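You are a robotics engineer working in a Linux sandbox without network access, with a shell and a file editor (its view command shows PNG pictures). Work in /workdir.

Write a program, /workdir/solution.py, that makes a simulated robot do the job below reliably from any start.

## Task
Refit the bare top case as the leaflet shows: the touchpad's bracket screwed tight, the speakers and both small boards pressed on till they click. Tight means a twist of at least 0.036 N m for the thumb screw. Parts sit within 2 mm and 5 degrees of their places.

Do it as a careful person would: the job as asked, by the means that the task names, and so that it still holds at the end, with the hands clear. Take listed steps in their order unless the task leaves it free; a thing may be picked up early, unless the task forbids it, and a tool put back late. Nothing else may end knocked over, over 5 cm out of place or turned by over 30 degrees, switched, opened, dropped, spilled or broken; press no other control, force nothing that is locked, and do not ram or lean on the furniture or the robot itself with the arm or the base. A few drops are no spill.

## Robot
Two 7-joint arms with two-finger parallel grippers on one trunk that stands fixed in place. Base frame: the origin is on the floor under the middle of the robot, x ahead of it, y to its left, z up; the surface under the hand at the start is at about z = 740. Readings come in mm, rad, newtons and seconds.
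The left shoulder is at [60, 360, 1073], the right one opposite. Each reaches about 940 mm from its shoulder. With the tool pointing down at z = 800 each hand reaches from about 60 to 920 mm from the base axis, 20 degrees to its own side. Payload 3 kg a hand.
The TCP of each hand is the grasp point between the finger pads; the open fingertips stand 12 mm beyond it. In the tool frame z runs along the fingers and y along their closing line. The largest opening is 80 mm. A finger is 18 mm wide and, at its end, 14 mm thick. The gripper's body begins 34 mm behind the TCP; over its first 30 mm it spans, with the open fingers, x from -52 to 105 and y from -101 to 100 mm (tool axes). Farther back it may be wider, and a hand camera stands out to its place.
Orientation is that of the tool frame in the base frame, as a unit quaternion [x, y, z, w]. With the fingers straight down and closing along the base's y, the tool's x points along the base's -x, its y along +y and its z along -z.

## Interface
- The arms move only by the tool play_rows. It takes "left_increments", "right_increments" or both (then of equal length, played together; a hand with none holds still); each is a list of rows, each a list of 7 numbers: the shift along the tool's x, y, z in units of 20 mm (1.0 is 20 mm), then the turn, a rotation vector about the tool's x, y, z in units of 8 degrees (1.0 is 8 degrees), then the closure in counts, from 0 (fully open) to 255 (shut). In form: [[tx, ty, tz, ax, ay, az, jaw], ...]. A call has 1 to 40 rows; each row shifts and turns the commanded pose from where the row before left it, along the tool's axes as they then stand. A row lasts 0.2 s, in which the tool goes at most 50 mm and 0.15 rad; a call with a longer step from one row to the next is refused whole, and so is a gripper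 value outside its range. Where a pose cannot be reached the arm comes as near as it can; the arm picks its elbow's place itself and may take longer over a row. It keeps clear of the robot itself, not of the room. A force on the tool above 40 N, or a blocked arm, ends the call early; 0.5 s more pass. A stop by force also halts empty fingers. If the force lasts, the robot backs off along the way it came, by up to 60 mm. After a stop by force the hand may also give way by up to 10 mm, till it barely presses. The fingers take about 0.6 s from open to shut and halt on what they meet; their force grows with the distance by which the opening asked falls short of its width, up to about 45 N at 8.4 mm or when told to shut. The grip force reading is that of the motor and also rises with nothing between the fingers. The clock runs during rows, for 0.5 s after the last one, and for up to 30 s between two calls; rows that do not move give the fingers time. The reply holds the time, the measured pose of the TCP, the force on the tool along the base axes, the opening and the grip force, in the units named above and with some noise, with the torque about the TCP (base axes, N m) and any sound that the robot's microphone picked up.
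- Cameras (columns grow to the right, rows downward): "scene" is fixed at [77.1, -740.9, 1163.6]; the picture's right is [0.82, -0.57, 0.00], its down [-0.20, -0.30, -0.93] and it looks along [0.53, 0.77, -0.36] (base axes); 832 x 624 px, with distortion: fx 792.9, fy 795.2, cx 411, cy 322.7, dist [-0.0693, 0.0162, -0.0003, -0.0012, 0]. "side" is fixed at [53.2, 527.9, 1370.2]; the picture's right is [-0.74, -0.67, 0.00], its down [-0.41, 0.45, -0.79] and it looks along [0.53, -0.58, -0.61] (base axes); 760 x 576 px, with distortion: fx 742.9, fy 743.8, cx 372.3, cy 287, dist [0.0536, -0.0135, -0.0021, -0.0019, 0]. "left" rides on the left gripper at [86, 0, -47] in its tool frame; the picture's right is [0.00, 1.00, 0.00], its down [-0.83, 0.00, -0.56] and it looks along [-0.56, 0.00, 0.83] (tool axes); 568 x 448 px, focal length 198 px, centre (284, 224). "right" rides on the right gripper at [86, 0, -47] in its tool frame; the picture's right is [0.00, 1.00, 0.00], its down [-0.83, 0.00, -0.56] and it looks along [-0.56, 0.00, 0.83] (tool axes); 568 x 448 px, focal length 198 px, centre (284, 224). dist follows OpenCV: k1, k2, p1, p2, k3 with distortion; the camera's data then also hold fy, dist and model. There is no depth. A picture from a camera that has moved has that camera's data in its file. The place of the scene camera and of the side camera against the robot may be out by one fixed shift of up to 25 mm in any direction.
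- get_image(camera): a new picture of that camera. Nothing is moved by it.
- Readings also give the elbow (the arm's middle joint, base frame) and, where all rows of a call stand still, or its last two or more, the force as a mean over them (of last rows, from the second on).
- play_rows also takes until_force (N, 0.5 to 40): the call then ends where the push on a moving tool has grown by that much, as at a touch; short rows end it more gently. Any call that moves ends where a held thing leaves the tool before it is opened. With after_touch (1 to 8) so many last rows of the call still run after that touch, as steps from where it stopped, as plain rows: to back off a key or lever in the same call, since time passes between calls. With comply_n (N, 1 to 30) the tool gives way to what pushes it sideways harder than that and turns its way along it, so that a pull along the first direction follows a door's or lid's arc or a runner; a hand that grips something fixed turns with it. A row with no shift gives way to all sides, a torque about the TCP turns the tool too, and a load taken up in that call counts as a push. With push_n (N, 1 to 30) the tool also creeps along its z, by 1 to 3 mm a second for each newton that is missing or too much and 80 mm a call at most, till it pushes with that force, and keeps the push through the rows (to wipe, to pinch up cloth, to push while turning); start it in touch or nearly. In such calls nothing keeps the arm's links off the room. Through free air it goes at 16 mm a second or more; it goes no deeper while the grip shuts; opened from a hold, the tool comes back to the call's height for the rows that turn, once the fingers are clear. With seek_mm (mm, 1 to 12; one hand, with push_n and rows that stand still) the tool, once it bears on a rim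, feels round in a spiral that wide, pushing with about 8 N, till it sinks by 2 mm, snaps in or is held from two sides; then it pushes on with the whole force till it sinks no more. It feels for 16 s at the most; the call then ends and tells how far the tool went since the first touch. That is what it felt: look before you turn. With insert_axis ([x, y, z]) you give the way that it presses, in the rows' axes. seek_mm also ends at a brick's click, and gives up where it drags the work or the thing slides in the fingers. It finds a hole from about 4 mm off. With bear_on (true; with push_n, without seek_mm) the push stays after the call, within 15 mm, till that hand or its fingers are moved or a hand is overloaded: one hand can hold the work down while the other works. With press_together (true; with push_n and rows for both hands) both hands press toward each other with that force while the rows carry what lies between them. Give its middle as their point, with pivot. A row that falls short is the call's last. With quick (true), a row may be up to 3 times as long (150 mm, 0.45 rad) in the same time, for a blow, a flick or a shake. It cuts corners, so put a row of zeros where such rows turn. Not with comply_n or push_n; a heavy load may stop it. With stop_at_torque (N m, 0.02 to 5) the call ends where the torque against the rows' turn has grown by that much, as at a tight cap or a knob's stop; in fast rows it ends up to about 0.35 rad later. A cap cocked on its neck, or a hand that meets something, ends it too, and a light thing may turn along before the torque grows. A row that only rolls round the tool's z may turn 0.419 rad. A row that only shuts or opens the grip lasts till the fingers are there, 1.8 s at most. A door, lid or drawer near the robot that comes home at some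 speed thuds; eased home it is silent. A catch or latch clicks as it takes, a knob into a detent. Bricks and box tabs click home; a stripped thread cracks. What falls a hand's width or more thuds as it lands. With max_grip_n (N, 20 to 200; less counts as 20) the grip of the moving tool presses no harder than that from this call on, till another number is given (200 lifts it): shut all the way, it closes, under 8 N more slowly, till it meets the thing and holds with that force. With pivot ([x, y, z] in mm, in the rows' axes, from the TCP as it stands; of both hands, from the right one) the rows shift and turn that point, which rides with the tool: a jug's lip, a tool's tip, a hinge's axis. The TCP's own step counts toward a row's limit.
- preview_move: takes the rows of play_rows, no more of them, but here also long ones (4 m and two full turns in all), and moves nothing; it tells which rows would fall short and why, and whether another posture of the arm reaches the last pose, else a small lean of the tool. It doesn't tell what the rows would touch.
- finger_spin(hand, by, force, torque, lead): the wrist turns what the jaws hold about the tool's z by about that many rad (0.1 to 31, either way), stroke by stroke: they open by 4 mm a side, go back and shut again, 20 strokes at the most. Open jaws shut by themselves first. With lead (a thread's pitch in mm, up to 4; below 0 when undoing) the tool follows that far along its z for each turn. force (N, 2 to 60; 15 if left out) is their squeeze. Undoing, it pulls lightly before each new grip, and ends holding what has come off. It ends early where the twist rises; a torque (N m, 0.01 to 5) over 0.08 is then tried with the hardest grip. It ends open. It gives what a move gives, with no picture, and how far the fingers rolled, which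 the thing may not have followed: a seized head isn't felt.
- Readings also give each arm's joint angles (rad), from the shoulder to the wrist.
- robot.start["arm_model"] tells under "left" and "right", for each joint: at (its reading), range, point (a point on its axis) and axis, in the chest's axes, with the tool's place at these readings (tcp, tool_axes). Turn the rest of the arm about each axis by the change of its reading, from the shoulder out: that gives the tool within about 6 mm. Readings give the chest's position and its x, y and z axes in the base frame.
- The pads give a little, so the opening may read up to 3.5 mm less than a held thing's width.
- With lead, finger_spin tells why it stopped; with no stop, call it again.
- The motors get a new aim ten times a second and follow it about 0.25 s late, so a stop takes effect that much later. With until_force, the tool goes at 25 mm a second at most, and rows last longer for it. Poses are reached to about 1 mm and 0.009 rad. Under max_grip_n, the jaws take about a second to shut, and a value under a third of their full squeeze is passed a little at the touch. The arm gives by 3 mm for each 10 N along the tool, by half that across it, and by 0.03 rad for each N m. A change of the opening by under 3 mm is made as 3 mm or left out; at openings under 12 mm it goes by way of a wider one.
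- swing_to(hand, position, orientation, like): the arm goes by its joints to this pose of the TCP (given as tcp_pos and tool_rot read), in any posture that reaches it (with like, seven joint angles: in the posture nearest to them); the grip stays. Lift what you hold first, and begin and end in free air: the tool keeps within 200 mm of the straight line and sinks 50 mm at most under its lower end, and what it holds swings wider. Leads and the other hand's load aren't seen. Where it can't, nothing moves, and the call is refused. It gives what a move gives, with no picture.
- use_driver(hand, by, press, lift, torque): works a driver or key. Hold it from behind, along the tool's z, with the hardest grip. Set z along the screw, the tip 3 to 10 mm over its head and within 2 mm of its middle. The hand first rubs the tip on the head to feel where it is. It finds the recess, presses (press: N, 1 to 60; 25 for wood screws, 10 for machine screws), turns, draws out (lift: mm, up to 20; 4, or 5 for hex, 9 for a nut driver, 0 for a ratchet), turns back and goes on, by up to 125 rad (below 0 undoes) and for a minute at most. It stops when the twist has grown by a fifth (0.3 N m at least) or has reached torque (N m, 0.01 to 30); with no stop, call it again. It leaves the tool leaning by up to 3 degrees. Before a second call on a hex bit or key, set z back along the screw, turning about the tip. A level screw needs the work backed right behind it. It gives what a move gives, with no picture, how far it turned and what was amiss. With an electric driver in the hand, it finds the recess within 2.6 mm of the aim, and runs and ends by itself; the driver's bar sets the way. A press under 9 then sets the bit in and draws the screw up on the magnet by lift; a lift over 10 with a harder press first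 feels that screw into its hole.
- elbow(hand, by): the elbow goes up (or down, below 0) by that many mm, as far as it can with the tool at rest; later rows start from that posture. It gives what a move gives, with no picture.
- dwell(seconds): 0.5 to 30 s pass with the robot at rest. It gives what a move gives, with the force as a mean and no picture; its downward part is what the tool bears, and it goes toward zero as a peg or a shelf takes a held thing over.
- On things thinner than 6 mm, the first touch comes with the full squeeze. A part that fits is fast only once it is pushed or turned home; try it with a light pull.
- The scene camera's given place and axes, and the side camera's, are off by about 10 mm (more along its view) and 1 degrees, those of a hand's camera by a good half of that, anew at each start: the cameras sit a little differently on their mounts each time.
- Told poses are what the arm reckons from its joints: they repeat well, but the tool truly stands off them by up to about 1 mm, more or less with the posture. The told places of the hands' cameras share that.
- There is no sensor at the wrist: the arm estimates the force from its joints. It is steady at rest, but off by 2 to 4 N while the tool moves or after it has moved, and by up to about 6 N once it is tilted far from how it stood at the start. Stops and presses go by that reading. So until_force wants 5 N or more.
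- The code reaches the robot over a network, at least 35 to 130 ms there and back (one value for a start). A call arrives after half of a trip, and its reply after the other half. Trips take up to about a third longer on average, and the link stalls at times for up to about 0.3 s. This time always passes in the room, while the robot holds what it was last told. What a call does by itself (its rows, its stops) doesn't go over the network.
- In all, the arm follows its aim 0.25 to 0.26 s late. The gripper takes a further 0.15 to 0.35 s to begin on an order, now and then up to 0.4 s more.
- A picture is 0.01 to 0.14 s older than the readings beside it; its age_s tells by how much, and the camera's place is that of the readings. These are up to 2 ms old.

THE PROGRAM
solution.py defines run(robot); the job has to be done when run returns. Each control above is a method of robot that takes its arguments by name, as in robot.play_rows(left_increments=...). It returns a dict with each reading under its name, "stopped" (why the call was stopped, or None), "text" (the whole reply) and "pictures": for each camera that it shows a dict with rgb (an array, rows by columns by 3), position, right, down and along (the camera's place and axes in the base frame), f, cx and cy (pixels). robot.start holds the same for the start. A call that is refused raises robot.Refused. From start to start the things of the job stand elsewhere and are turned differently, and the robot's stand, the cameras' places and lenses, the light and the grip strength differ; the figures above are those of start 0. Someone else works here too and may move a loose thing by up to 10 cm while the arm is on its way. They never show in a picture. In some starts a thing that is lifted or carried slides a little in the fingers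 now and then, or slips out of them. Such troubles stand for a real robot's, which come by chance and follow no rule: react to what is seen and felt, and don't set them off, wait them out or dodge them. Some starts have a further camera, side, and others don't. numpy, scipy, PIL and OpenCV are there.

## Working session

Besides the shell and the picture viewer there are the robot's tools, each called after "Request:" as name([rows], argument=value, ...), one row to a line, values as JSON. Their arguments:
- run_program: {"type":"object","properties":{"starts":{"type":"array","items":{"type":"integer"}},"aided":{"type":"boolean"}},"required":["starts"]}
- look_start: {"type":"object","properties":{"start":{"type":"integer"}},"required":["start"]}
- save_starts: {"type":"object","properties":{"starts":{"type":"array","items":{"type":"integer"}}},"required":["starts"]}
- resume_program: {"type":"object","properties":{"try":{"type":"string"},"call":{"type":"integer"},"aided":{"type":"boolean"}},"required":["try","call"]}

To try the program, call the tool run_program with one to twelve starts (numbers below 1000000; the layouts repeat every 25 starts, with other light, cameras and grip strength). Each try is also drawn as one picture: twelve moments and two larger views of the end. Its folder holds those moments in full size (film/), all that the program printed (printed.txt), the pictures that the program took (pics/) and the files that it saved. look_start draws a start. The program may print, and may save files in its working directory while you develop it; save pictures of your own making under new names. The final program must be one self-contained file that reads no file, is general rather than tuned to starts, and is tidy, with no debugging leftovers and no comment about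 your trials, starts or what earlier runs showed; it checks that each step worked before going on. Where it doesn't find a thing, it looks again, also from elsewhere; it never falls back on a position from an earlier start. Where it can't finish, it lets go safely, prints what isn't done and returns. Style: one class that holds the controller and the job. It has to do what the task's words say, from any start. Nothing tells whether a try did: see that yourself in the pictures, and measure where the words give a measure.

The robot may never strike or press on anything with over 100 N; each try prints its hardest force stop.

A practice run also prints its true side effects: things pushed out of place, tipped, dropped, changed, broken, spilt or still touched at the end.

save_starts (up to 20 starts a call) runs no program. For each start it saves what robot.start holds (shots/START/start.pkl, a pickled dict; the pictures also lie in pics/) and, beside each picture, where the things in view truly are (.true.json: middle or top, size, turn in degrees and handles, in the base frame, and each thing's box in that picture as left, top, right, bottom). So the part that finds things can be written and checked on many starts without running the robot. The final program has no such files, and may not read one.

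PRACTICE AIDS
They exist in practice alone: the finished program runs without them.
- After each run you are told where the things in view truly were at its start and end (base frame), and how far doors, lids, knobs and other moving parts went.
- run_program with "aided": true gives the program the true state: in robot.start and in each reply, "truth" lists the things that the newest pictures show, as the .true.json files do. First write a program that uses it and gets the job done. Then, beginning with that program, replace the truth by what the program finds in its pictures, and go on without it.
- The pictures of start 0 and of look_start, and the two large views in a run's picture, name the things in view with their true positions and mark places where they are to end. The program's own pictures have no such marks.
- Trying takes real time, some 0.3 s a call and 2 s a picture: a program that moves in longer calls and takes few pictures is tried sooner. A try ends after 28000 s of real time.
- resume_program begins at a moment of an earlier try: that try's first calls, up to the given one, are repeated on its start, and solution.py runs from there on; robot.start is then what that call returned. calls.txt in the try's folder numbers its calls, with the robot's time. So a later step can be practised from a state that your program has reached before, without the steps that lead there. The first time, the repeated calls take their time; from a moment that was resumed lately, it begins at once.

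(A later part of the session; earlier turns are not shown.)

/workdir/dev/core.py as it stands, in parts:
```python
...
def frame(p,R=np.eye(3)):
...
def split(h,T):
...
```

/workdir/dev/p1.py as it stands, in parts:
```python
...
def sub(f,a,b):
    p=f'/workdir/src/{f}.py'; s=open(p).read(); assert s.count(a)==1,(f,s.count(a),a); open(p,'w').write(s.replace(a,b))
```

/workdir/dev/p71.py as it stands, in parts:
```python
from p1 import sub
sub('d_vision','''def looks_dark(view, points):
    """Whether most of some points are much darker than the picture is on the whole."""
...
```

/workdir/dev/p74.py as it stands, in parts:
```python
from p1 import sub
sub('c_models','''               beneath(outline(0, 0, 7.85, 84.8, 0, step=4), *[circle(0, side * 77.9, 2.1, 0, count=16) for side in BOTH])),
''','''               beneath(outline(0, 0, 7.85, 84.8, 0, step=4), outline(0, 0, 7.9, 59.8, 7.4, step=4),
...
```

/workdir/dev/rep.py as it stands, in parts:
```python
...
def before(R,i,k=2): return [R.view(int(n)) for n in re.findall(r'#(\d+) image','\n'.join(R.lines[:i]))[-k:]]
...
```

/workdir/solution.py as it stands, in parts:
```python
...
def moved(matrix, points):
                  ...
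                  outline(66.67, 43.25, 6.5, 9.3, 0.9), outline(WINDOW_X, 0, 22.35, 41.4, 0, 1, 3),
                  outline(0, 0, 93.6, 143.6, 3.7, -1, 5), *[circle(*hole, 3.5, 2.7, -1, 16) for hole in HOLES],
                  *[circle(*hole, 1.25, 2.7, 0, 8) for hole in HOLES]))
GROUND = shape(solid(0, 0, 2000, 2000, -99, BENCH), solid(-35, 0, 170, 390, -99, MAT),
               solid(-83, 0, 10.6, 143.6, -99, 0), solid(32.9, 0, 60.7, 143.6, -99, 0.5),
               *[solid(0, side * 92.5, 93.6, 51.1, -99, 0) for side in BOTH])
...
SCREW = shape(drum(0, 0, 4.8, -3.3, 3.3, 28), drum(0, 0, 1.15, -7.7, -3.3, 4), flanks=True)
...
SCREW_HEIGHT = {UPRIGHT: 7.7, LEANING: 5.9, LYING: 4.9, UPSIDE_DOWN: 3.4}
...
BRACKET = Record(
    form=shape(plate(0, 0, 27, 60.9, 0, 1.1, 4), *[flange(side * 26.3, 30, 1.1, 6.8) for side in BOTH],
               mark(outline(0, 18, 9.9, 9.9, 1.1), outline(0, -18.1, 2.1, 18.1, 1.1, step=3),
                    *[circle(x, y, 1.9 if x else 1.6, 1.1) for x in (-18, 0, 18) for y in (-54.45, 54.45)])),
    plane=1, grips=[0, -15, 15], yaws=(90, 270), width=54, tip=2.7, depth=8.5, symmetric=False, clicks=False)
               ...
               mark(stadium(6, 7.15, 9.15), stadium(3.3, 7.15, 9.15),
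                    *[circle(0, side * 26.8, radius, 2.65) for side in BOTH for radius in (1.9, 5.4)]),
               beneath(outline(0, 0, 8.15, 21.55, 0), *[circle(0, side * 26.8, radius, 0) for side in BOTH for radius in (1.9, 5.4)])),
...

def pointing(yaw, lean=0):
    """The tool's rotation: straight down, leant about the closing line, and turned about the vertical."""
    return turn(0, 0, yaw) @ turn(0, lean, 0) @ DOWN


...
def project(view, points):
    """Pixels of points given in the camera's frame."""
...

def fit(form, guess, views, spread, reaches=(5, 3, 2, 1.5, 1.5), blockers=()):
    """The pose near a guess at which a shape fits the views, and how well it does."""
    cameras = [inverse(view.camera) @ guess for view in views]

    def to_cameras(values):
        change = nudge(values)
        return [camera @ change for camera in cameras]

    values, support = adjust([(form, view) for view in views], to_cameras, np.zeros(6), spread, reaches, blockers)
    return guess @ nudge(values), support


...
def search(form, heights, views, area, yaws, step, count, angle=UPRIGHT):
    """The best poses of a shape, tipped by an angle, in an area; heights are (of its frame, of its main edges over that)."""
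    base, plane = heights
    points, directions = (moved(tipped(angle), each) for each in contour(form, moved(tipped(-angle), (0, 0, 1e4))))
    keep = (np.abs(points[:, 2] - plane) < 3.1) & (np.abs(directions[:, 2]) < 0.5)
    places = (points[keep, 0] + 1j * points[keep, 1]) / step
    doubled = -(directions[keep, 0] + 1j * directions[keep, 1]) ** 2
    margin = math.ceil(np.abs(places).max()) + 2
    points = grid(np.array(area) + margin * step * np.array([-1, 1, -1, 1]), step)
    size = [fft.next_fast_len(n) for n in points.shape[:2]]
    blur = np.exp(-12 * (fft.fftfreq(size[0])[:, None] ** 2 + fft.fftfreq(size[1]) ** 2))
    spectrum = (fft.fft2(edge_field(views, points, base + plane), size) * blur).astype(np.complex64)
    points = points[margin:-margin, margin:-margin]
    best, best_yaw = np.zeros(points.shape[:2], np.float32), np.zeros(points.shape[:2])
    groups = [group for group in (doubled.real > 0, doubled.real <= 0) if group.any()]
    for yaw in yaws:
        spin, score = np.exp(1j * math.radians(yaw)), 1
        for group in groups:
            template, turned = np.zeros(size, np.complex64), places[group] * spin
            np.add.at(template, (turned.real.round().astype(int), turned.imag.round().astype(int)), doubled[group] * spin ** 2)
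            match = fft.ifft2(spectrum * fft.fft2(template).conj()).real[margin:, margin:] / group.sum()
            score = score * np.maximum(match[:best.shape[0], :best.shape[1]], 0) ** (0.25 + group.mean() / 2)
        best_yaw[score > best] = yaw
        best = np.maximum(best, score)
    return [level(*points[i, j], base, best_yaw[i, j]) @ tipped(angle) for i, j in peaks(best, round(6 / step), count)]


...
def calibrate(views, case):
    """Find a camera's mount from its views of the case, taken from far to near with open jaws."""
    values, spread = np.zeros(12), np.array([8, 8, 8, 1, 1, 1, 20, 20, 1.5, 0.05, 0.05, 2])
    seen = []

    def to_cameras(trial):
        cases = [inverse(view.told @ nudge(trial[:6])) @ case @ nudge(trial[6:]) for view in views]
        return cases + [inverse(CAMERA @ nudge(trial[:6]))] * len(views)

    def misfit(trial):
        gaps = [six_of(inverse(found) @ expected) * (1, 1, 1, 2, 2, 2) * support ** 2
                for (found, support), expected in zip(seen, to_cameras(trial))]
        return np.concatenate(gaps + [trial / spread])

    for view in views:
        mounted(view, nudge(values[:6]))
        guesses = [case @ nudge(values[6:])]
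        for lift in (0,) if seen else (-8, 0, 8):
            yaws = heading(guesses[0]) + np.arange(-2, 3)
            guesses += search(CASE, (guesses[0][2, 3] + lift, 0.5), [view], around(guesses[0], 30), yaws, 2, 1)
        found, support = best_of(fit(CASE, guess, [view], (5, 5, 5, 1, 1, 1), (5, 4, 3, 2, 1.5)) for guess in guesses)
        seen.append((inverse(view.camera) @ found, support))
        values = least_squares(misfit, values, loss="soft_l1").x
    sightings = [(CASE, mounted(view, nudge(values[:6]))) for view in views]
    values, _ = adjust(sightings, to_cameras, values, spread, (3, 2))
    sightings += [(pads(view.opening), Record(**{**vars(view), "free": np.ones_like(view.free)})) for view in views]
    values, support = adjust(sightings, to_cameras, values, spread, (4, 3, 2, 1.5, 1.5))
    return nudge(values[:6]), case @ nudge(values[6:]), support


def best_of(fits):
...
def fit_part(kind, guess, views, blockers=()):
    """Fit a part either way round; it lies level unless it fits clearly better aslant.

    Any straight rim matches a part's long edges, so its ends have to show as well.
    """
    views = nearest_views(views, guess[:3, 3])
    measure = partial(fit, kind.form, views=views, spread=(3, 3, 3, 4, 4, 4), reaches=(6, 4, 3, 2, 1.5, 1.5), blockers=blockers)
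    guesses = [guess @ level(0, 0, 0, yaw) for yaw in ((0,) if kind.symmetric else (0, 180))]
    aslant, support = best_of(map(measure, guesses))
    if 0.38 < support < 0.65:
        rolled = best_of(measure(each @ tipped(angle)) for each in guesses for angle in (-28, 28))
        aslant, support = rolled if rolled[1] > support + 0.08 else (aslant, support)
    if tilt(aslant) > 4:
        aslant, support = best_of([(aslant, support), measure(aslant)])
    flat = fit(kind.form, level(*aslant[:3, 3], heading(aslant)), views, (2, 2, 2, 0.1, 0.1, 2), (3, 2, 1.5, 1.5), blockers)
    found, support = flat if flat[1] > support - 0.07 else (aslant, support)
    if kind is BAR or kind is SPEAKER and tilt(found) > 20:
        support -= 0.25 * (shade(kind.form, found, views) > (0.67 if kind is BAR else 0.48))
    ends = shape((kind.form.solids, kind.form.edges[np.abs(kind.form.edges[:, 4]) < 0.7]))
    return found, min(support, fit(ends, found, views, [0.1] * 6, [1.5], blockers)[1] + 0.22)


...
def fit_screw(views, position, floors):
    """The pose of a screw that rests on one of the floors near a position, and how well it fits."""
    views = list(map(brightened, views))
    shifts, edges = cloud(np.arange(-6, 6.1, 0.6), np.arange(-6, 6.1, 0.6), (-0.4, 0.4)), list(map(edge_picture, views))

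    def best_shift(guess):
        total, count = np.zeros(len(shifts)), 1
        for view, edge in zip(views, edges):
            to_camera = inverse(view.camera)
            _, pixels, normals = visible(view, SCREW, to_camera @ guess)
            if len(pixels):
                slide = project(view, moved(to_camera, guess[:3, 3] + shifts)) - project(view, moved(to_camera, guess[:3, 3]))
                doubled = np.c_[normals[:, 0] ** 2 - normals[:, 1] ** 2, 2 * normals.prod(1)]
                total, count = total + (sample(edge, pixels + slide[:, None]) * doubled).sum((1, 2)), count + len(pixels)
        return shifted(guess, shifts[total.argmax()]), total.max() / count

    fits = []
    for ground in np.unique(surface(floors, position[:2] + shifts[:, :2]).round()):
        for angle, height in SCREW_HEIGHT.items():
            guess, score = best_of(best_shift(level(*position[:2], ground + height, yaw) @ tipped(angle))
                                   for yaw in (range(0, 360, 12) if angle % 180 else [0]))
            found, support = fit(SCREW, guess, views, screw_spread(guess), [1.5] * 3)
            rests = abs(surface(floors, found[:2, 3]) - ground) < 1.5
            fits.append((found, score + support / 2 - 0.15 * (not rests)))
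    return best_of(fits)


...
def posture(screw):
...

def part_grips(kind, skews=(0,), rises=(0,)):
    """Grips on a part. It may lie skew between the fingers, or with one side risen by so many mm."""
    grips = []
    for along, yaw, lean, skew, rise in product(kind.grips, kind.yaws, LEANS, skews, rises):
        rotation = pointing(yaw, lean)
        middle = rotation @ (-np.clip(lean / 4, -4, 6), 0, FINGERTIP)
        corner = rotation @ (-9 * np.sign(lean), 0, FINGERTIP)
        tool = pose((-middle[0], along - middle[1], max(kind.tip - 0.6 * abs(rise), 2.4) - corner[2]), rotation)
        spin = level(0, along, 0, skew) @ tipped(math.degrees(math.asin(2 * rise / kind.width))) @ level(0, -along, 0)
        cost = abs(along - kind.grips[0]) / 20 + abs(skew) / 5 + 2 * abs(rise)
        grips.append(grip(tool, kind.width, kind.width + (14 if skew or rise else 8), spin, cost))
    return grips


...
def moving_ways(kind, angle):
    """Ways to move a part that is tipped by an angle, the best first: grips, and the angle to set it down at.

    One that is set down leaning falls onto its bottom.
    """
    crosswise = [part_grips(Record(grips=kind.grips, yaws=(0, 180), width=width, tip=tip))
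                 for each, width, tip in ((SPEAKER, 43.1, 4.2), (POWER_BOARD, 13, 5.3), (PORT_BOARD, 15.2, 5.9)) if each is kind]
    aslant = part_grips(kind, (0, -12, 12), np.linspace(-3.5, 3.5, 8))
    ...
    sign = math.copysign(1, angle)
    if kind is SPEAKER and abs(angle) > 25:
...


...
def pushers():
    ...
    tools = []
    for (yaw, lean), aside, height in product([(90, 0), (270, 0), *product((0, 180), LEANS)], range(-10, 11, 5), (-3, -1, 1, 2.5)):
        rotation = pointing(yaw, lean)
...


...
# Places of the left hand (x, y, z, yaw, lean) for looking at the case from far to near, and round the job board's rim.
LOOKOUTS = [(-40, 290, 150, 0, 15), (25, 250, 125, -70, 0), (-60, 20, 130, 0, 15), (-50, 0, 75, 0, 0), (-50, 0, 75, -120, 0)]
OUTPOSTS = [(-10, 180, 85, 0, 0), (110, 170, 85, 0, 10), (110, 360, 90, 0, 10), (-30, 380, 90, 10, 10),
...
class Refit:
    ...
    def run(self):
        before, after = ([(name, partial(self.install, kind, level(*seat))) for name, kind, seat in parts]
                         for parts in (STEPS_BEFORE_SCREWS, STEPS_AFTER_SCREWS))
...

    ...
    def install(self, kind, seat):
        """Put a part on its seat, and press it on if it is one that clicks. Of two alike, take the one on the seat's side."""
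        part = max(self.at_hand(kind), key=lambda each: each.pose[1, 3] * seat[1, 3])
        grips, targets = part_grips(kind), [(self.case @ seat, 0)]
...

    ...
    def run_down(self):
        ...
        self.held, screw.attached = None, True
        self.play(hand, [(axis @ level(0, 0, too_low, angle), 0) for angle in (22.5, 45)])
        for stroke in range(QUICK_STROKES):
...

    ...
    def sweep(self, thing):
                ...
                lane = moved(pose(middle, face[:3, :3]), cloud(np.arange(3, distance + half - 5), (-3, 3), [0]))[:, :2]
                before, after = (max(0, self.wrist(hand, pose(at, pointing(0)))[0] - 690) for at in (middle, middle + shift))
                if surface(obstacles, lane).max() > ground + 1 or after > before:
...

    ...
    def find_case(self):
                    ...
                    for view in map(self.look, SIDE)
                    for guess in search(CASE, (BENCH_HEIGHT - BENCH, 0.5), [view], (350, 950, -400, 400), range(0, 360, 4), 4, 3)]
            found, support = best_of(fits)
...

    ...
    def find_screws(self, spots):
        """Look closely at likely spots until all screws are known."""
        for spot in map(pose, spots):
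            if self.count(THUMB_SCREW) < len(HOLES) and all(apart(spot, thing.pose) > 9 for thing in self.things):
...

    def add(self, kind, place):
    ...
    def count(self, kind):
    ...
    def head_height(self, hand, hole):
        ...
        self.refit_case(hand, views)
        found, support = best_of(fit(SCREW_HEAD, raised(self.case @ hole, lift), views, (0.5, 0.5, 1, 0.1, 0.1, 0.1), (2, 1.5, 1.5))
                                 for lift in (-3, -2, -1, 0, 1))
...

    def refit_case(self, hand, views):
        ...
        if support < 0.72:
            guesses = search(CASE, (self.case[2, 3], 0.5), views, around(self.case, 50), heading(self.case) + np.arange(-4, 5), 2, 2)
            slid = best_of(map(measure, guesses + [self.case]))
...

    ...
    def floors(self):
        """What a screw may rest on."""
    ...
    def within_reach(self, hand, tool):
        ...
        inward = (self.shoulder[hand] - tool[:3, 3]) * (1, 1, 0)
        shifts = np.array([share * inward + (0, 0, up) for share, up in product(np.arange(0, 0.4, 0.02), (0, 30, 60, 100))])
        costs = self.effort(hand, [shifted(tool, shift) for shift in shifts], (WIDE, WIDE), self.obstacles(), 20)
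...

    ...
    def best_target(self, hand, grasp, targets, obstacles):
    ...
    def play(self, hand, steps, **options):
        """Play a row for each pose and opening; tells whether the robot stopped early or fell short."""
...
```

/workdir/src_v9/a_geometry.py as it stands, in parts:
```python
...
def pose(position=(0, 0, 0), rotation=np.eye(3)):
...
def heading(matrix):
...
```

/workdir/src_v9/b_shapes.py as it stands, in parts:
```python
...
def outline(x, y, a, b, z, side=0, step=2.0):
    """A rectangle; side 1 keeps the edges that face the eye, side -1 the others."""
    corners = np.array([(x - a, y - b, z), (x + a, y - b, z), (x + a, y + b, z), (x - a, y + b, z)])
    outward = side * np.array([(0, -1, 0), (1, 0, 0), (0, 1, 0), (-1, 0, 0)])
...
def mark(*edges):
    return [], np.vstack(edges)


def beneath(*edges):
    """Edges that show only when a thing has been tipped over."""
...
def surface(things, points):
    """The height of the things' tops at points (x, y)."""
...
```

```bash
cd /workdir; cp solution.py /tmp/before.py; cat > dev/p80.py <<'EOF'
def wrap(f, n, at, align):
    """break line n before the text `at`; continue under the position after `align` (or at that many columns)"""
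    todo.setdefault(f, []).append((n, at, align))
todo = {}
wrap('c_models', 57, '*[circle', 'beneath(')
wrap('c_models', 110, '(12, [', 'in (')
wrap('d_vision', 9, 'light=', 18)
wrap('d_vision', 171, 'doubled[group]', 'np.add.at(')
wrap('d_vision', 246, 'reaches=', 'partial(')
wrap('d_vision', 254, '(2, 2, 2', 'fit(')
wrap('d_vision', 291, 'for radius', 18)
wrap('e_grips', 40, '(0, -12', 'part_grips(')
wrap('e_grips', 41, 'for each in', 'return [')
wrap('e_grips', 50, 'if each is', 17)
wrap('e_grips', 87, 'range(-10', 'in product(')
wrap('e_grips', 100, 'for yaw in', 'return [')
wrap('f_class', 9, '(-50, 0, 75, 0, 0)', 'LOOKOUTS = [')
wrap('f_class', 247, 'for at in', 'after = (')
wrap('f_class', 288, 'range(0, 360', 'in search(')
wrap('f_class', 306, 'pointing(', 'pose(')
wrap('f_class', 404, 'for spot in', 'fits = [')
wrap('f_class', 467, '(0.5, 0.5', 'best_of(fit(')
wrap('f_class', 476, 'heading(self', 'search(')
wrap('f_class', 496, 'spread=', 'partial(')
wrap('f_class', 501, 'reaches=', 'measure(')
wrap('f_class', 553, 'for share', 'np.array([')
wrap('f_class', 774, 'push_n=', 'self.play(')
for f, items in todo.items():
    p = f'/workdir/src/{f}.py'; L = open(p).read().split('\n')
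    for n, at, align in items:
        l = L[n - 1]; assert l.count(at) == 1, (f, n, at, l); i = l.index(at)
        col = align if isinstance(align, int) else l.index(align) + len(align)
        L[n - 1] = l[:i].rstrip() + '\n' + ' ' * col + l[i:]
    open(p, 'w').write('\n'.join(L))
from p1 import sub
sub('d_vision', '''    """The best poses of a shape, tipped by an angle, in an area; heights are (of its frame, of its main edges over that)."""
''', '''    """The best poses of a shape, tipped by an angle, in an area.

    heights are that of the shape's frame, and that of its main edges over the frame.
    """
''')
sub('f_class', '''        """Put a part on its seat, and press it on if it is one that clicks. Of two alike, take the one on the seat's side."""
''', '''        """Put a part on its seat, and press it on if it is one that clicks. Of two, take that on the seat's side."""
''')
s = open('/workdir/src/a_geometry.py').read(); open('/workdir/src/a_geometry.py', 'w').write(s.rstrip('\n') + '\n\n\n')
EOF
cd dev; python p80.py; cd ..; head -c 200 src/b_shapes.py | head -3 | cat -A | cut -c1-40; ./build.sh; python - <<'EOF'
import ast
def norm(p):
    t=ast.parse(open(p).read())
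    for n in ast.walk(t):
        if isinstance(n,(ast.FunctionDef,ast.ClassDef,ast.Module)) and ast.get_docstring(n): n.body=n.body[1:]
    return ast.dump(t)
print(norm('/tmp/before.py')==norm('/workdir/solution.py'))
L=open('/workdir/solution.py').read().split('\n')
for i,l in enumerate(L):
    if l.startswith('# ------'): print(i+1,[len(x) for x in L[i-4:i]])
EOF
awk 'length>123 {print FILENAME":"FNR": "length": "$0}' src/*.py
```

```text
$
# --------------------------------------
# A shape is a list of solids and of poi
1668 solution.py
True
15 [40, 44, 0, 0]
96 [57, 0, 0, 0]
240 [118, 62, 0, 0]
320 [121, 58, 0, 0]
366 [108, 30, 0, 0]
720 [19, 72, 0, 0]
827 [65, 79, 0, 0]
src/d_vision.py:276: 125:         ranked, yaws = [], np.arange(0, 180 if kind.symmetric and not angle else 360, 230 / kind.form.edges[:, 1].max()) - 90
src/d_vision.py:330: 126:                 slide = project(view, moved(to_camera, guess[:3, 3] + shifts)) - project(view, moved(to_camera, guess[:3, 3]))
src/f_class.py:254: 128:                 total = costs + distance / 30 + 20 * uneven.mean() + after / 4 + tools[:, 2, 3] / 3 + np.abs(tools[:, 1, 3]) / 5
src/f_class.py:526: 127:         return [Record(pose=self.case, form=GROUND)] + [thing for thing in self.things if thing.done and thing.kind is BRACKET]
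src/f_class.py:535: 125:         least = surface(self.floors(), thing.pose[:2, 3]) + (SCREW_HEIGHT[posture(thing.pose)] if thing.form is SCREW else 0)
src/f_class.py:589: 125:                     target, cost = (None, 0) if targets is None else self.best_target(hand, grips[index], targets, obstacles)
```

```bash
cd /workdir/dev; cat > p81.py <<'EOF'
from p1 import sub
sub('d_vision','''        ranked, yaws = [], np.arange(0, 180 if kind.symmetric and not angle else 360, 230 / kind.form.edges[:, 1].max()) - 90
''','''        period = 180 if kind.symmetric and not angle else 360
        ranked, yaws = [], np.arange(0, period, 230 / kind.form.edges[:, 1].max()) - 90
''')
sub('d_vision','''                slide = project(view, moved(to_camera, guess[:3, 3] + shifts)) - project(view, moved(to_camera, guess[:3, 3]))
''','''                middle = project(view, moved(to_camera, guess[:3, 3]))
                slide = project(view, moved(to_camera, guess[:3, 3] + shifts)) - middle
''')
sub('f_class','''                total = costs + distance / 30 + 20 * uneven.mean() + after / 4 + tools[:, 2, 3] / 3 + np.abs(tools[:, 1, 3]) / 5
''','''                off_middle = tools[:, 2, 3] / 3 + np.abs(tools[:, 1, 3]) / 5
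                total = costs + distance / 30 + 20 * uneven.mean() + after / 4 + off_middle
''')
sub('f_class','''        return [Record(pose=self.case, form=GROUND)] + [thing for thing in self.things if thing.done and thing.kind is BRACKET]
''','''        fitted = [thing for thing in self.things if thing.done and thing.kind is BRACKET]
        return [Record(pose=self.case, form=GROUND)] + fitted
''')
sub('f_class','''        least = surface(self.floors(), thing.pose[:2, 3]) + (SCREW_HEIGHT[posture(thing.pose)] if thing.form is SCREW else 0)
''','''        height = SCREW_HEIGHT[posture(thing.pose)] if thing.form is SCREW else 0
        least = surface(self.floors(), thing.pose[:2, 3]) + height
''')
sub('f_class','''                    target, cost = (None, 0) if targets is None else self.best_target(hand, grips[index], targets, obstacles)
''','''                    target, cost = ((None, 0) if targets is None
                                    else self.best_target(hand, grips[index], targets, obstacles))
''')
s=open('/workdir/src/b_shapes.py').read(); open('/workdir/src/b_shapes.py','w').write(s.lstrip('\n'))
EOF
python p81.py; cd ..; ./build.sh; cd dev; OMP_NUM_THREADS=1 python t84.py 029_start324 021_start249 028_start321 029_start318; python t15.py 1 24; cd ..; cp -r src src_v10; cp solution.py /workdir/src_v10/solution_plain.txt; md5sum solution.py
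```

```text
1673 solution.py
029_start324 3(d2 c18.7) 2(d0 c19.4) 1(d1 c1.5) 0(d1 c40.0)
021_start249 3(d2 c18.5) 0(d1 c19.5) 2(d2 c1.4) 1(d2 c40.0)
028_start321 2(d3 c40.0) 1(d3 c40.0) 3(d1 c7.6) 0(d2 c20.1)
029_start318 2(d0 c39.0) 0(d2 c40.0) 3(d4 c40.0) 1(d3 c9.1)
1 ANONE Ar4/L0 to:r2/L0 br:l3/L0 S:Hl3/L0>l3/L0 S:l4/L0 S:r3/L0 S:r4/L0 lef:l3/L0 rig:l3/L0 pow:r2/L0 por:r2/L0 sup:r1/L0 2
24 Ar3/L0 Al3/L0 to:r2/L0 br:r2/L0 S:r3/L0 S:r4/L0 S:r3/L0 S:r4/L0 lef:l3/L0 rig:l3/L0 pow:r2/L0 por:r2/L0 sup:r1/L0 3
43ee747c5397af4338979bfae57076c3  solution.py
```

Request:
run_program(starts=[349,345,329,335,341,344,326,333,343,340,327,336])

```text
start 349: the program ran to its end; ended at 1103 s after 526 calls; force stops 0; side effects: none; picture: runs/030_start349/film.png
truly, at the start (base frame, mm): touchpad middle [650.0, -91.0, 762.0], turned 123.0 degrees; steel bracket middle [530.0, 170.0, 760.0], turned -93.0 degrees; keyboard support bar middle [470.0, -355.0, 760.0], turned -88.0 degrees; thumb screw middle [537.0, -111.0, 754.0], turned 113.0 degrees; thumb screw middle [537.0, -243.0, 754.0], turned -125.0 degrees; thumb screw middle [485.0, -130.0, 758.0], turned 111.0 degrees; thumb screw middle [404.0, -362.0, 754.0], turned 111.0 degrees; speaker middle [440.0, 120.0, 761.0], turned -82.0 degrees; speaker middle [440.0, 220.0, 761.0], turned -96.0 degrees; power button board middle [565.0, -295.0, 760.0], turned -90.0 degrees; port board middle [565.0, -385.0, 760.0], turned -90.0 degrees; blue job board middle [540.0, -80.0, 766.0], turned -90.0 degrees; bare top case middle [575.0, -80.0, 754.0], turned -90.0 degrees; data lead middle [577.0, -650.0, 743.0]; data plug middle [710.0, -621.0, 745.0], turned -90.0 degrees
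truly, at the end (base frame, mm): touchpad middle [524.0, -80.0, 756.0], turned -90.0 degrees; steel bracket middle [525.0, -80.0, 759.0], turned -90.0 degrees; keyboard support bar middle [621.0, -79.0, 757.0], turned -90.0 degrees; thumb screw middle [542.0, -25.0, 758.0], turned -75.0 degrees; thumb screw middle [543.0, -134.0, 758.0], turned 108.0 degrees; thumb screw middle [506.0, -26.0, 758.0], turned 102.0 degrees; thumb screw middle [507.0, -135.0, 758.0], turned 38.0 degrees; speaker middle [506.0, -185.0, 757.0], turned -90.0 degrees; speaker middle [505.0, 25.0, 757.0], turned -90.0 degrees; power button board middle [543.0, 25.0, 758.0], turned -90.0 degrees; port board middle [544.0, -185.0, 758.0], turned -90.0 degrees; data lead middle [577.0, -650.0, 743.0]; test drive middle [665.0, 410.0, 794.0], turned -90.0 degrees; graphics card middle [683.0, 465.0, 775.0], turned 0.0 degrees; memory module middle [685.0, 517.0, 760.0], turned -90.0 degrees; memory module middle [685.0, 560.0, 760.0], turned -90.0 degrees
The top case is refitted.

start 345: the program ran to its end; ended at 1162 s after 548 calls; force stops 0; side effects: none; picture: runs/030_start345/film.png
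truly, at the start (base frame, mm): touchpad middle [793.0, 254.0, 761.0], turned -17.0 degrees; steel bracket middle [680.0, 320.0, 760.0], turned -93.0 degrees; keyboard support bar middle [620.0, -205.0, 760.0], turned -88.0 degrees; thumb screw middle [546.0, -170.0, 754.0], turned -150.0 degrees; thumb screw middle [565.0, 55.0, 754.0], turned -75.0 degrees; thumb screw middle [749.0, -166.0, 754.0], turned 95.0 degrees; thumb screw middle [802.0, -89.0, 754.0], turned -44.0 degrees; speaker middle [590.0, 270.0, 761.0], turned -82.0 degrees; speaker middle [590.0, 370.0, 761.0], turned -96.0 degrees; power button board middle [715.0, -145.0, 760.0], turned -90.0 degrees; port board middle [715.0, -235.0, 760.0], turned -90.0 degrees; blue job board middle [690.0, 70.0, 766.0], turned -90.0 degrees; bare top case middle [725.0, 70.0, 754.0], turned -90.0 degrees; data lead middle [727.0, -500.0, 743.0]
truly, at the end (base frame, mm): touchpad middle [674.0, 71.0, 756.0], turned -90.0 degrees; steel bracket middle [675.0, 71.0, 759.0], turned -90.0 degrees; keyboard support bar middle [771.0, 71.0, 757.0], turned -90.0 degrees; thumb screw middle [657.0, 17.0, 758.0], turned 128.0 degrees; thumb screw middle [692.0, 126.0, 758.0], turned -25.0 degrees; thumb screw middle [693.0, 17.0, 758.0], turned 43.0 degrees; thumb screw middle [656.0, 126.0, 758.0], turned 125.0 degrees; speaker middle [656.0, -34.0, 757.0], turned -90.0 degrees; speaker middle [655.0, 176.0, 757.0], turned -90.0 degrees; power button board middle [693.0, 176.0, 758.0], turned -90.0 degrees; port board middle [694.0, -34.0, 758.0], turned -90.0 degrees
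support bar: the left arm has not arrived
The top case is refitted.

start 329: the program ran to its end; ended at 1156 s after 551 calls; force stops 0; side effects: none; picture: runs/030_start329/film.png
truly, at the start (base frame, mm): touchpad middle [811.0, 261.0, 760.0], turned -72.0 degrees; steel bracket middle [730.0, 220.0, 760.0], turned -93.0 degrees; keyboard support bar middle [670.0, -305.0, 760.0], turned -88.0 degrees; thumb screw middle [815.0, -284.0, 754.0], turned 150.0 degrees; thumb screw middle [585.0, -76.0, 754.0], turned -3.0 degrees; thumb screw middle [874.0, -428.0, 745.0], turned -173.0 degrees; thumb screw middle [815.0, -332.0, 754.0], turned -115.0 degrees; speaker middle [640.0, 170.0, 761.0], turned -82.0 degrees; speaker middle [640.0, 270.0, 761.0], turned -96.0 degrees; power button board middle [765.0, -245.0, 761.0], turned -90.0 degrees; port board middle [765.0, -335.0, 760.0], turned -90.0 degrees; blue job board middle [740.0, -30.0, 766.0], turned -90.0 degrees; bare top case middle [775.0, -30.0, 754.0], turned -90.0 degrees
truly, at the end (base frame, mm): touchpad middle [724.0, -28.0, 756.0], turned -90.0 degrees; steel bracket middle [724.0, -29.0, 759.0], turned -90.0 degrees; keyboard support bar middle [820.0, -28.0, 757.0], turned -90.0 degrees; thumb screw middle [707.0, 26.0, 758.0], turned 94.0 degrees; thumb screw middle [743.0, 26.0, 758.0], turned 45.0 degrees; thumb screw middle [706.0, -83.0, 758.0], turned -120.0 degrees; thumb screw middle [742.0, -83.0, 758.0], turned -173.0 degrees; speaker middle [705.0, -134.0, 757.0], turned -90.0 degrees; speaker middle [706.0, 76.0, 757.0], turned -90.0 degrees; power button board middle [744.0, 76.0, 758.0], turned -90.0 degrees; port board middle [743.0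, -134.0, 758.0], turned -90.0 degrees
The top case is refitted.

start 335: the program ran to its end; ended at 1391 s after 682 calls; force stops 0; side effects: none; picture: runs/030_start335/film.png
truly, at the start (base frame, mm): touchpad middle [695.0, -5.0, 762.0], turned 62.0 degrees; steel bracket middle [630.0, 320.0, 760.0], turned -93.0 degrees; keyboard support bar middle [570.0, -205.0, 760.0], turned -88.0 degrees; thumb screw middle [821.0, -167.0, 745.0], turned 70.0 degrees; thumb screw middle [458.0, -159.0, 745.0], turned 86.0 degrees; thumb screw middle [838.0, -240.0, 745.0], turned -89.0 degrees; thumb screw middle [523.0, -207.0, 754.0], turned 35.0 degrees; speaker middle [540.0, 270.0, 761.0], turned -82.0 degrees; speaker middle [540.0, 370.0, 761.0], turned -96.0 degrees; power button board middle [665.0, -145.0, 760.0], turned -90.0 degrees; port board middle [665.0, -235.0, 760.0], turned -90.0 degrees; blue job board middle [640.0, 70.0, 766.0], turned -90.0 degrees; bare top case middle [675.0, 70.0, 754.0], turned -90.0 degrees; data lead middle [677.0, -500.0, 743.0]
truly, at the end (base frame, mm): touchpad middle [624.0, 69.0, 756.0], turned -90.0 degrees; steel bracket middle [624.0, 69.0, 759.0], turned -90.0 degrees; keyboard support bar middle [721.0, 69.0, 757.0], turned -90.0 degrees; thumb screw middle [642.0, 124.0, 758.0], turned 164.0 degrees; thumb screw middle [606.0, 124.0, 758.0], turned -54.0 degrees; speaker middle [606.0, -35.0, 757.0], turned -90.0 degrees; speaker middle [605.0, 175.0, 757.0], turned -90.0 degrees; power button board middle [643.0, 175.0, 758.0], turned -90.0 degrees; port board middle [644.0, -35.0, 758.0], turned -90.0 degrees; data lead middle [677.0, -500.0, 743.0]; power lead middle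 [676.0, -625.0, 743.0]
thumb screw 4: it is not where it was seen
The top case is refitted.

start 341: the program ran to its end; ended at 1156 s after 561 calls; force stops 1, the hardest at 40 N; side effects: none; picture: runs/030_start341/film.png
truly, at the start (base frame, mm): touchpad middle [834.0, 375.0, 757.0], turned -143.0 degrees; steel bracket middle [730.0, 320.0, 760.0], turned -93.0 degrees; keyboard support bar middle [670.0, -205.0, 760.0], turned -88.0 degrees; thumb screw middle [920.0, -223.0, 746.0], turned 45.0 degrees; thumb screw middle [600.0, -61.0, 754.0], turned -118.0 degrees; thumb screw middle [861.0, -104.0, 754.0], turned 111.0 degrees; thumb screw middle [643.0, 7.0, 754.0], turned -117.0 degrees; speaker middle [640.0, 270.0, 761.0], turned -82.0 degrees; speaker middle [640.0, 370.0, 761.0], turned -96.0 degrees; power button board middle [765.0, -145.0, 760.0], turned -90.0 degrees; port board middle [765.0, -235.0, 760.0], turned -90.0 degrees
truly, at the end (base frame, mm): touchpad middle [726.0, 70.0, 756.0], turned -90.0 degrees; steel bracket middle [726.0, 69.0, 759.0], turned -90.0 degrees; keyboard support bar middle [822.0, 69.0, 757.0], turned -90.0 degrees; thumb screw middle [708.0, 15.0, 758.0], turned -86.0 degrees; thumb screw middle [708.0, 124.0, 758.0], turned -56.0 degrees; thumb screw middle [744.0, 15.0, 758.0], turned 127.0 degrees; thumb screw middle [744.0, 124.0, 758.0], turned -77.0 degrees; speaker middle [707.0, -35.0, 757.0], turned -90.0 degrees; speaker middle [707.0, 175.0, 757.0], turned -90.0 degrees; power button board middle [745.0, 175.0, 758.0], turned -90.0 degrees; port board middle [745.0, -35.0, 758.0], turned -90.0 degrees
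The top case is refitted.

start 344: the program ran to its end; ended at 1052 s after 519 calls; force stops 0; side effects: none; picture: runs/030_start344/film.png
truly, at the start (base frame, mm): touchpad middle [836.0, 413.0, 757.0], turned -167.0 degrees; steel bracket middle [730.0, 370.0, 760.0], turned -93.0 degrees; keyboard support bar middle [670.0, -155.0, 760.0], turned -88.0 degrees; thumb screw middle [634.0, 54.0, 754.0], turned 120.0 degrees; thumb screw middle [660.0, 68.0, 754.0], turned -176.0 degrees; thumb screw middle [813.0, -257.0, 754.0], turned -84.0 degrees; thumb screw middle [880.0, -125.0, 754.0], turned 122.0 degrees; speaker middle [640.0, 320.0, 761.0], turned -82.0 degrees; speaker middle [640.0, 420.0, 761.0], turned -96.0 degrees; power button board middle [765.0, -95.0, 760.0], turned -90.0 degrees; port board middle [765.0, -185.0, 760.0], turned -90.0 degrees; blue job board middle [740.0, 120.0, 766.0], turned -90.0 degrees; bare top case middle [775.0, 120.0, 754.0], turned -90.0 degrees; power lead middle [776.0, -574.0, 743.0]
truly, at the end (base frame, mm): touchpad middle [725.0, 120.0, 756.0], turned -90.0 degrees; steel bracket middle [726.0, 121.0, 759.0], turned -90.0 degrees; keyboard support bar middle [821.0, 121.0, 757.0], turned -90.0 degrees; thumb screw middle [707.0, 175.0, 758.0], turned 163.0 degrees; thumb screw middle [743.0, 175.0, 758.0], turned 171.0 degrees; thumb screw middle [707.0, 66.0, 758.0], turned -171.0 degrees; thumb screw middle [743.0, 66.0, 758.0], turned 138.0 degrees; speaker middle [706.0, 15.0, 757.0], turned -90.0 degrees; speaker middle [706.0, 225.0, 757.0], turned -90.0 degrees; power button board middle [744.0, 225.0, 758.0], turned -90.0 degrees; port board middle [744.0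, 15.0, 758.0], turned -90.0 degrees
The top case is refitted.

start 326: the program ran to its end; ended at 1196 s after 551 calls; force stops 0; side effects: none; picture: runs/030_start326/film.png
truly, at the start (base frame, mm): touchpad middle [719.0, -48.0, 761.0], turned 51.0 degrees; steel bracket middle [630.0, 220.0, 760.0], turned -93.0 degrees; keyboard support bar middle [570.0, -305.0, 760.0], turned -88.0 degrees; thumb screw middle [610.0, 3.0, 753.0], turned 179.0 degrees; thumb screw middle [611.0, -62.0, 754.0], turned 34.0 degrees; thumb screw middle [656.0, -189.0, 754.0], turned -43.0 degrees; thumb screw middle [756.0, -396.0, 754.0], turned 71.0 degrees; speaker middle [540.0, 170.0, 761.0], turned -82.0 degrees; speaker middle [540.0, 270.0, 761.0], turned -96.0 degrees; power button board middle [665.0, -245.0, 761.0], turned -90.0 degrees; port board middle [665.0, -335.0, 760.0], turned -90.0 degrees; blue job board middle [640.0, -30.0, 766.0], turned -90.0 degrees; bare top case middle [675.0, -30.0, 754.0], turned -90.0 degrees; data lead middle [677.0, -600.0, 743.0]
truly, at the end (base frame, mm): touchpad middle [625.0, -31.0, 756.0], turned -90.0 degrees; steel bracket middle [626.0, -30.0, 759.0], turned -90.0 degrees; keyboard support bar middle [722.0, -31.0, 757.0], turned -90.0 degrees; thumb screw middle [607.0, 24.0, 758.0], turned 78.0 degrees; thumb screw middle [643.0, 24.0, 758.0], turned 70.0 degrees; thumb screw middle [643.0, -85.0, 758.0], turned -161.0 degrees; thumb screw middle [607.0, -85.0, 758.0], turned -6.0 degrees; speaker middle [606.0, -135.0, 757.0], turned -90.0 degrees; speaker middle [606.0, 75.0, 757.0], turned -90.0 degrees; power button board middle [644.0, 75.0, 758.0], turned -90.0 degrees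; port board middle [644.0, -135.0, 758.0], turned -90.0 degrees; data lead middle [677.0, -600.0, 743.0]
The top case is refitted.

start 333: the program ran to its end; ended at 1118 s after 565 calls; force stops 0; side effects: none; picture: runs/030_start333/film.png
truly, at the start (base frame, mm): touchpad middle [715.0, 204.0, 760.0], turned 64.0 degrees; steel bracket middle [580.0, 270.0, 760.0], turned -93.0 degrees; keyboard support bar middle [520.0, -255.0, 760.0], turned -88.0 degrees; thumb screw middle [620.0, 133.0, 759.0], turned 73.0 degrees; thumb screw middle [510.0, 47.0, 754.0], turned -15.0 degrees; thumb screw middle [432.0, -284.0, 754.0], turned 41.0 degrees; thumb screw middle [565.0, -381.0, 745.0], turned 0.0 degrees; speaker middle [490.0, 220.0, 761.0], turned -82.0 degrees; speaker middle [490.0, 320.0, 761.0], turned -96.0 degrees; power button board middle [615.0, -195.0, 760.0], turned -90.0 degrees; port board middle [615.0, -285.0, 760.0], turned -90.0 degrees; data lead middle [627.0, -550.0, 743.0]; data plug middle [760.0, -521.0, 745.0], turned -90.0 degrees; data plug middle [760.0, -579.0, 745.0], turned -90.0 degrees; test drive middle [715.0, 510.0, 794.0], turned -90.0 degrees; bare top case middle [625.0, 20.0, 754.0], turned -90.0 degrees
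truly, at the end (base frame, mm): touchpad middle [574.0, 19.0, 756.0], turned -90.0 degrees; steel bracket middle [575.0, 19.0, 759.0], turned -90.0 degrees; keyboard support bar middle [671.0, 19.0, 757.0], turned -90.0 degrees; thumb screw middle [593.0, 74.0, 758.0], turned 101.0 degrees; thumb screw middle [557.0, 74.0, 758.0], turned -135.0 degrees; thumb screw middle [593.0, -35.0, 758.0], turned -48.0 degrees; thumb screw middle [557.0, -35.0, 758.0], turned -143.0 degrees; speaker middle [556.0, -85.0, 757.0], turned -90.0 degrees; speaker middle [556.0, 125.0, 757.0], turned -90.0 degrees; power button board middle [594.0, 125.0, 758.0], turned -90.0 degrees; port board middle [594.0, -85.0, 758.0], turned -90.0 degrees; data lead middle [627.0, -550.0, 743.0]; power lead middle [626.0, -675.0, 743.0]; test drive middle [715.0, 510.0, 794.0], turned -90.0 degrees; graphics card middle [733.0, 565.0, 775.0], turned 0.0 degrees
The top case is refitted.

start 343: the program ran to its end; ended at 1233 s after 619 calls; force stops 0; side effects: none; picture: runs/030_start343/film.png
truly, at the start (base frame, mm): touchpad middle [688.0, 306.0, 755.0], turned -1.0 degrees; steel bracket middle [580.0, 270.0, 760.0], turned -93.0 degrees; keyboard support bar middle [520.0, -255.0, 760.0], turned -88.0 degrees; thumb screw middle [493.0, -8.0, 754.0], turned -151.0 degrees; thumb screw middle [580.0, -368.0, 754.0], turned 99.0 degrees; thumb screw middle [767.0, -243.0, 744.0], turned 92.0 degrees; thumb screw middle [549.0, -95.0, 757.0], turned 59.0 degrees; speaker middle [490.0, 220.0, 761.0], turned -82.0 degrees; speaker middle [490.0, 320.0, 761.0], turned -96.0 degrees; power button board middle [615.0, -195.0, 761.0], turned -90.0 degrees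; port board middle [615.0, -285.0, 760.0], turned -90.0 degrees; bare top case middle [625.0, 20.0, 754.0], turned -90.0 degrees; blue job board middle [590.0, 20.0, 766.0], turned -90.0 degrees; top case leaflet middle [930.0, 105.0, 873.0], turned -100.0 degrees; data lead middle [627.0, -550.0, 743.0]; data plug middle [761.0, -521.0, 745.0], turned -90.0 degrees
truly, at the end (base frame, mm): touchpad middle [575.0, 20.0, 756.0], turned -90.0 degrees; steel bracket middle [575.0, 20.0, 759.0], turned -90.0 degrees; keyboard support bar middle [671.0, 21.0, 757.0], turned -90.0 degrees; thumb screw middle [593.0, 75.0, 758.0], turned -86.0 degrees; thumb screw middle [557.0, -34.0, 758.0], turned 16.0 degrees; thumb screw middle [593.0, -34.0, 758.0], turned -14.0 degrees; thumb screw middle [557.0, 75.0, 758.0], turned 29.0 degrees; speaker middle [556.0, -85.0, 757.0], turned -90.0 degrees; speaker middle [556.0, 125.0, 757.0], turned -90.0 degrees; power button board middle [594.0, 125.0, 758.0], turned -90.0 degrees; port board middle [594.0, -85.0, 758.0], turned -90.0 degrees; data lead middle [627.0, -550.0, 743.0]; power lead middle [627.0, -675.0, 743.0]; test drive middle [715.0, 510.0, 794.0], turned -90.0 degrees; graphics card middle [733.0, 565.0, 775.0], turned 0.0 degrees
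The top case is refitted.

start 340: the program ran to its end; ended at 1161 s after 561 calls; force stops 0; side effects: none; picture: runs/030_start340/film.png
truly, at the start (base frame, mm): touchpad middle [767.0, 241.0, 763.0], turned -86.0 degrees; steel bracket middle [680.0, 370.0, 760.0], turned -93.0 degrees; keyboard support bar middle [620.0, -155.0, 760.0], turned -88.0 degrees; thumb screw middle [624.0, -261.0, 754.0], turned 140.0 degrees; thumb screw middle [623.0, 119.0, 753.0], turned -84.0 degrees; thumb screw middle [650.0, -221.0, 754.0], turned 12.0 degrees; thumb screw middle [553.0, -52.0, 754.0], turned 5.0 degrees; speaker middle [590.0, 320.0, 761.0], turned -82.0 degrees; speaker middle [590.0, 420.0, 761.0], turned -96.0 degrees; power button board middle [715.0, -94.0, 761.0], turned -90.0 degrees; port board middle [715.0, -185.0, 760.0], turned -90.0 degrees; blue job board middle [690.0, 120.0, 766.0], turned -90.0 degrees; bare top case middle [725.0, 120.0, 754.0], turned -90.0 degrees; data lead middle [727.0, -450.0, 743.0]
truly, at the end (base frame, mm): touchpad middle [674.0, 121.0, 756.0], turned -90.0 degrees; steel bracket middle [674.0, 120.0, 759.0], turned -90.0 degrees; keyboard support bar middle [771.0, 120.0, 757.0], turned -90.0 degrees; thumb screw middle [656.0, 66.0, 758.0], turned 35.0 degrees; thumb screw middle [692.0, 175.0, 758.0], turned 106.0 degrees; thumb screw middle [692.0, 66.0, 758.0], turned -14.0 degrees; thumb screw middle [656.0, 175.0, 758.0], turned 65.0 degrees; speaker middle [655.0, 16.0, 757.0], turned -90.0 degrees; speaker middle [655.0, 226.0, 757.0], turned -90.0 degrees; power button board middle [693.0, 226.0, 758.0], turned -90.0 degrees; port board middle [693.0, 16.0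, 758.0], turned -90.0 degrees
The top case is refitted.

start 327: the program ran to its end; ended at 999 s after 481 calls; force stops 0; side effects: none; picture: runs/030_start327/film.png
truly, at the start (base frame, mm): touchpad middle [799.0, -2.0, 762.0], turned -92.0 degrees; steel bracket middle [680.0, 270.0, 760.0], turned -93.0 degrees; keyboard support bar middle [620.0, -255.0, 760.0], turned -88.0 degrees; thumb screw middle [530.0, 3.0, 754.0], turned 130.0 degrees; thumb screw middle [584.0, -101.0, 754.0], turned 145.0 degrees; thumb screw middle [686.0, -160.0, 754.0], turned 48.0 degrees; thumb screw middle [781.0, -341.0, 754.0], turned 78.0 degrees; speaker middle [590.0, 220.0, 761.0], turned -82.0 degrees; speaker middle [590.0, 320.0, 761.0], turned -96.0 degrees; power button board middle [715.0, -195.0, 760.0], turned -90.0 degrees; port board middle [715.0, -285.0, 760.0], turned -90.0 degrees; blue job board middle [690.0, 20.0, 766.0], turned -90.0 degrees; bare top case middle [725.0, 20.0, 754.0], turned -90.0 degrees; data lead middle [727.0, -550.0, 743.0]
truly, at the end (base frame, mm): touchpad middle [675.0, 20.0, 756.0], turned -90.0 degrees; steel bracket middle [675.0, 20.0, 759.0], turned -90.0 degrees; keyboard support bar middle [772.0, 20.0, 757.0], turned -90.0 degrees; thumb screw middle [693.0, 74.0, 758.0], turned 169.0 degrees; thumb screw middle [657.0, 74.0, 758.0], turned -167.0 degrees; thumb screw middle [693.0, -35.0, 758.0], turned -80.0 degrees; thumb screw middle [657.0, -35.0, 758.0], turned 2.0 degrees; speaker middle [656.0, -85.0, 757.0], turned -90.0 degrees; speaker middle [656.0, 125.0, 757.0], turned -90.0 degrees; power button board middle [694.0, 125.0, 758.0], turned -90.0 degrees; port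 board middle [694.0, -85.0, 758.0], turned -90.0 degrees
The top case is refitted.

start 336: the program ran to its end; ended at 1060 s after 535 calls; force stops 0; side effects: none; picture: runs/030_start336/film.png
truly, at the start (base frame, mm): touchpad middle [799.0, -62.0, 757.0], turned 100.0 degrees; steel bracket middle [630.0, 170.0, 760.0], turned -93.0 degrees; keyboard support bar middle [570.0, -355.0, 760.0], turned -88.0 degrees; thumb screw middle [780.0, -328.0, 754.0], turned -144.0 degrees; thumb screw middle [627.0, -265.0, 754.0], turned -13.0 degrees; thumb screw middle [678.0, -194.0, 759.0], turned -110.0 degrees; thumb screw middle [646.0, -479.0, 746.0], turned -20.0 degrees; speaker middle [540.0, 120.0, 761.0], turned -82.0 degrees; speaker middle [540.0, 220.0, 761.0], turned -96.0 degrees; power button board middle [665.0, -295.0, 761.0], turned -90.0 degrees; port board middle [665.0, -385.0, 760.0], turned -90.0 degrees; bare top case middle [675.0, -80.0, 754.0], turned -90.0 degrees; blue job board middle [640.0, -80.0, 766.0], turned -90.0 degrees; data lead middle [677.0, -650.0, 743.0]; top case leaflet middle [961.0, -135.0, 873.0], turned -92.0 degrees
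truly, at the end (base frame, mm): touchpad middle [626.0, -79.0, 756.0], turned -90.0 degrees; steel bracket middle [625.0, -80.0, 759.0], turned -90.0 degrees; keyboard support bar middle [721.0, -80.0, 757.0], turned -90.0 degrees; thumb screw middle [643.0, -134.0, 758.0], turned -169.0 degrees; thumb screw middle [607.0, -25.0, 758.0], turned -106.0 degrees; thumb screw middle [643.0, -25.0, 758.0], turned -163.0 degrees; thumb screw middle [607.0, -134.0, 758.0], turned 130.0 degrees; speaker middle [606.0, -185.0, 757.0], turned -90.0 degrees; speaker middle [606.0, 25.0, 757.0], turned -90.0 degrees; power button board middle [644.0, 25.0, 758.0], turned -90.0 degrees; port board middle [644.0, -185.0, 758.0], turned -90.0 degrees; data lead middle [677.0, -650.0, 743.0]
The top case is refitted.
```

```bash
cd /workdir; md5sum solution.py; wc -l solution.py; ls runs | tail -20; ls runs/030_start335; ls runs/030_start335/pics | tail -20; cat runs/030_start335/printed.txt; echo ----; cat runs/030_start341/printed.txt; grep -n -i "force" runs/030_start341/calls.txt | head -40
```

```text
43ee747c5397af4338979bfae57076c3  solution.py
1673 solution.py
029_start311
029_start312
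029_start314
029_start315
029_start317
029_start318
029_start322
029_start324
030_start326
030_start327
030_start329
030_start333
030_start335
030_start336
030_start340
030_start341
030_start343
030_start344
030_start345
030_start349
calls.txt
film
film.png
pics
printed.txt
solution.py
692_right.json
692_right.png
704_right.json
704_right.png
706_right.json
706_right.png
709_left.json
709_left.png
711_left.json
711_left.png
713_left.json
713_left.png
722_left.json
722_left.png
724_left.json
724_left.png
735_left.json
735_left.png
737_left.json
737_left.png
thumb screw 4: it is not where it was seen
The top case is refitted.
----
The top case is refitted.
```

```bash
cd /workdir; head -5 runs/030_start341/calls.txt; wc -l runs/030_start341/calls.txt; grep -n -i -E "stop|40 N|block" runs/030_start341/calls.txt | cut -c1-220 | head -60
```

```text
1 0.1 s get_image
2 0.4 s get_image
3 3.2 s play_rows
4 6.4 s play_rows
5 6.5 s get_image
561 runs/030_start341/calls.txt
```

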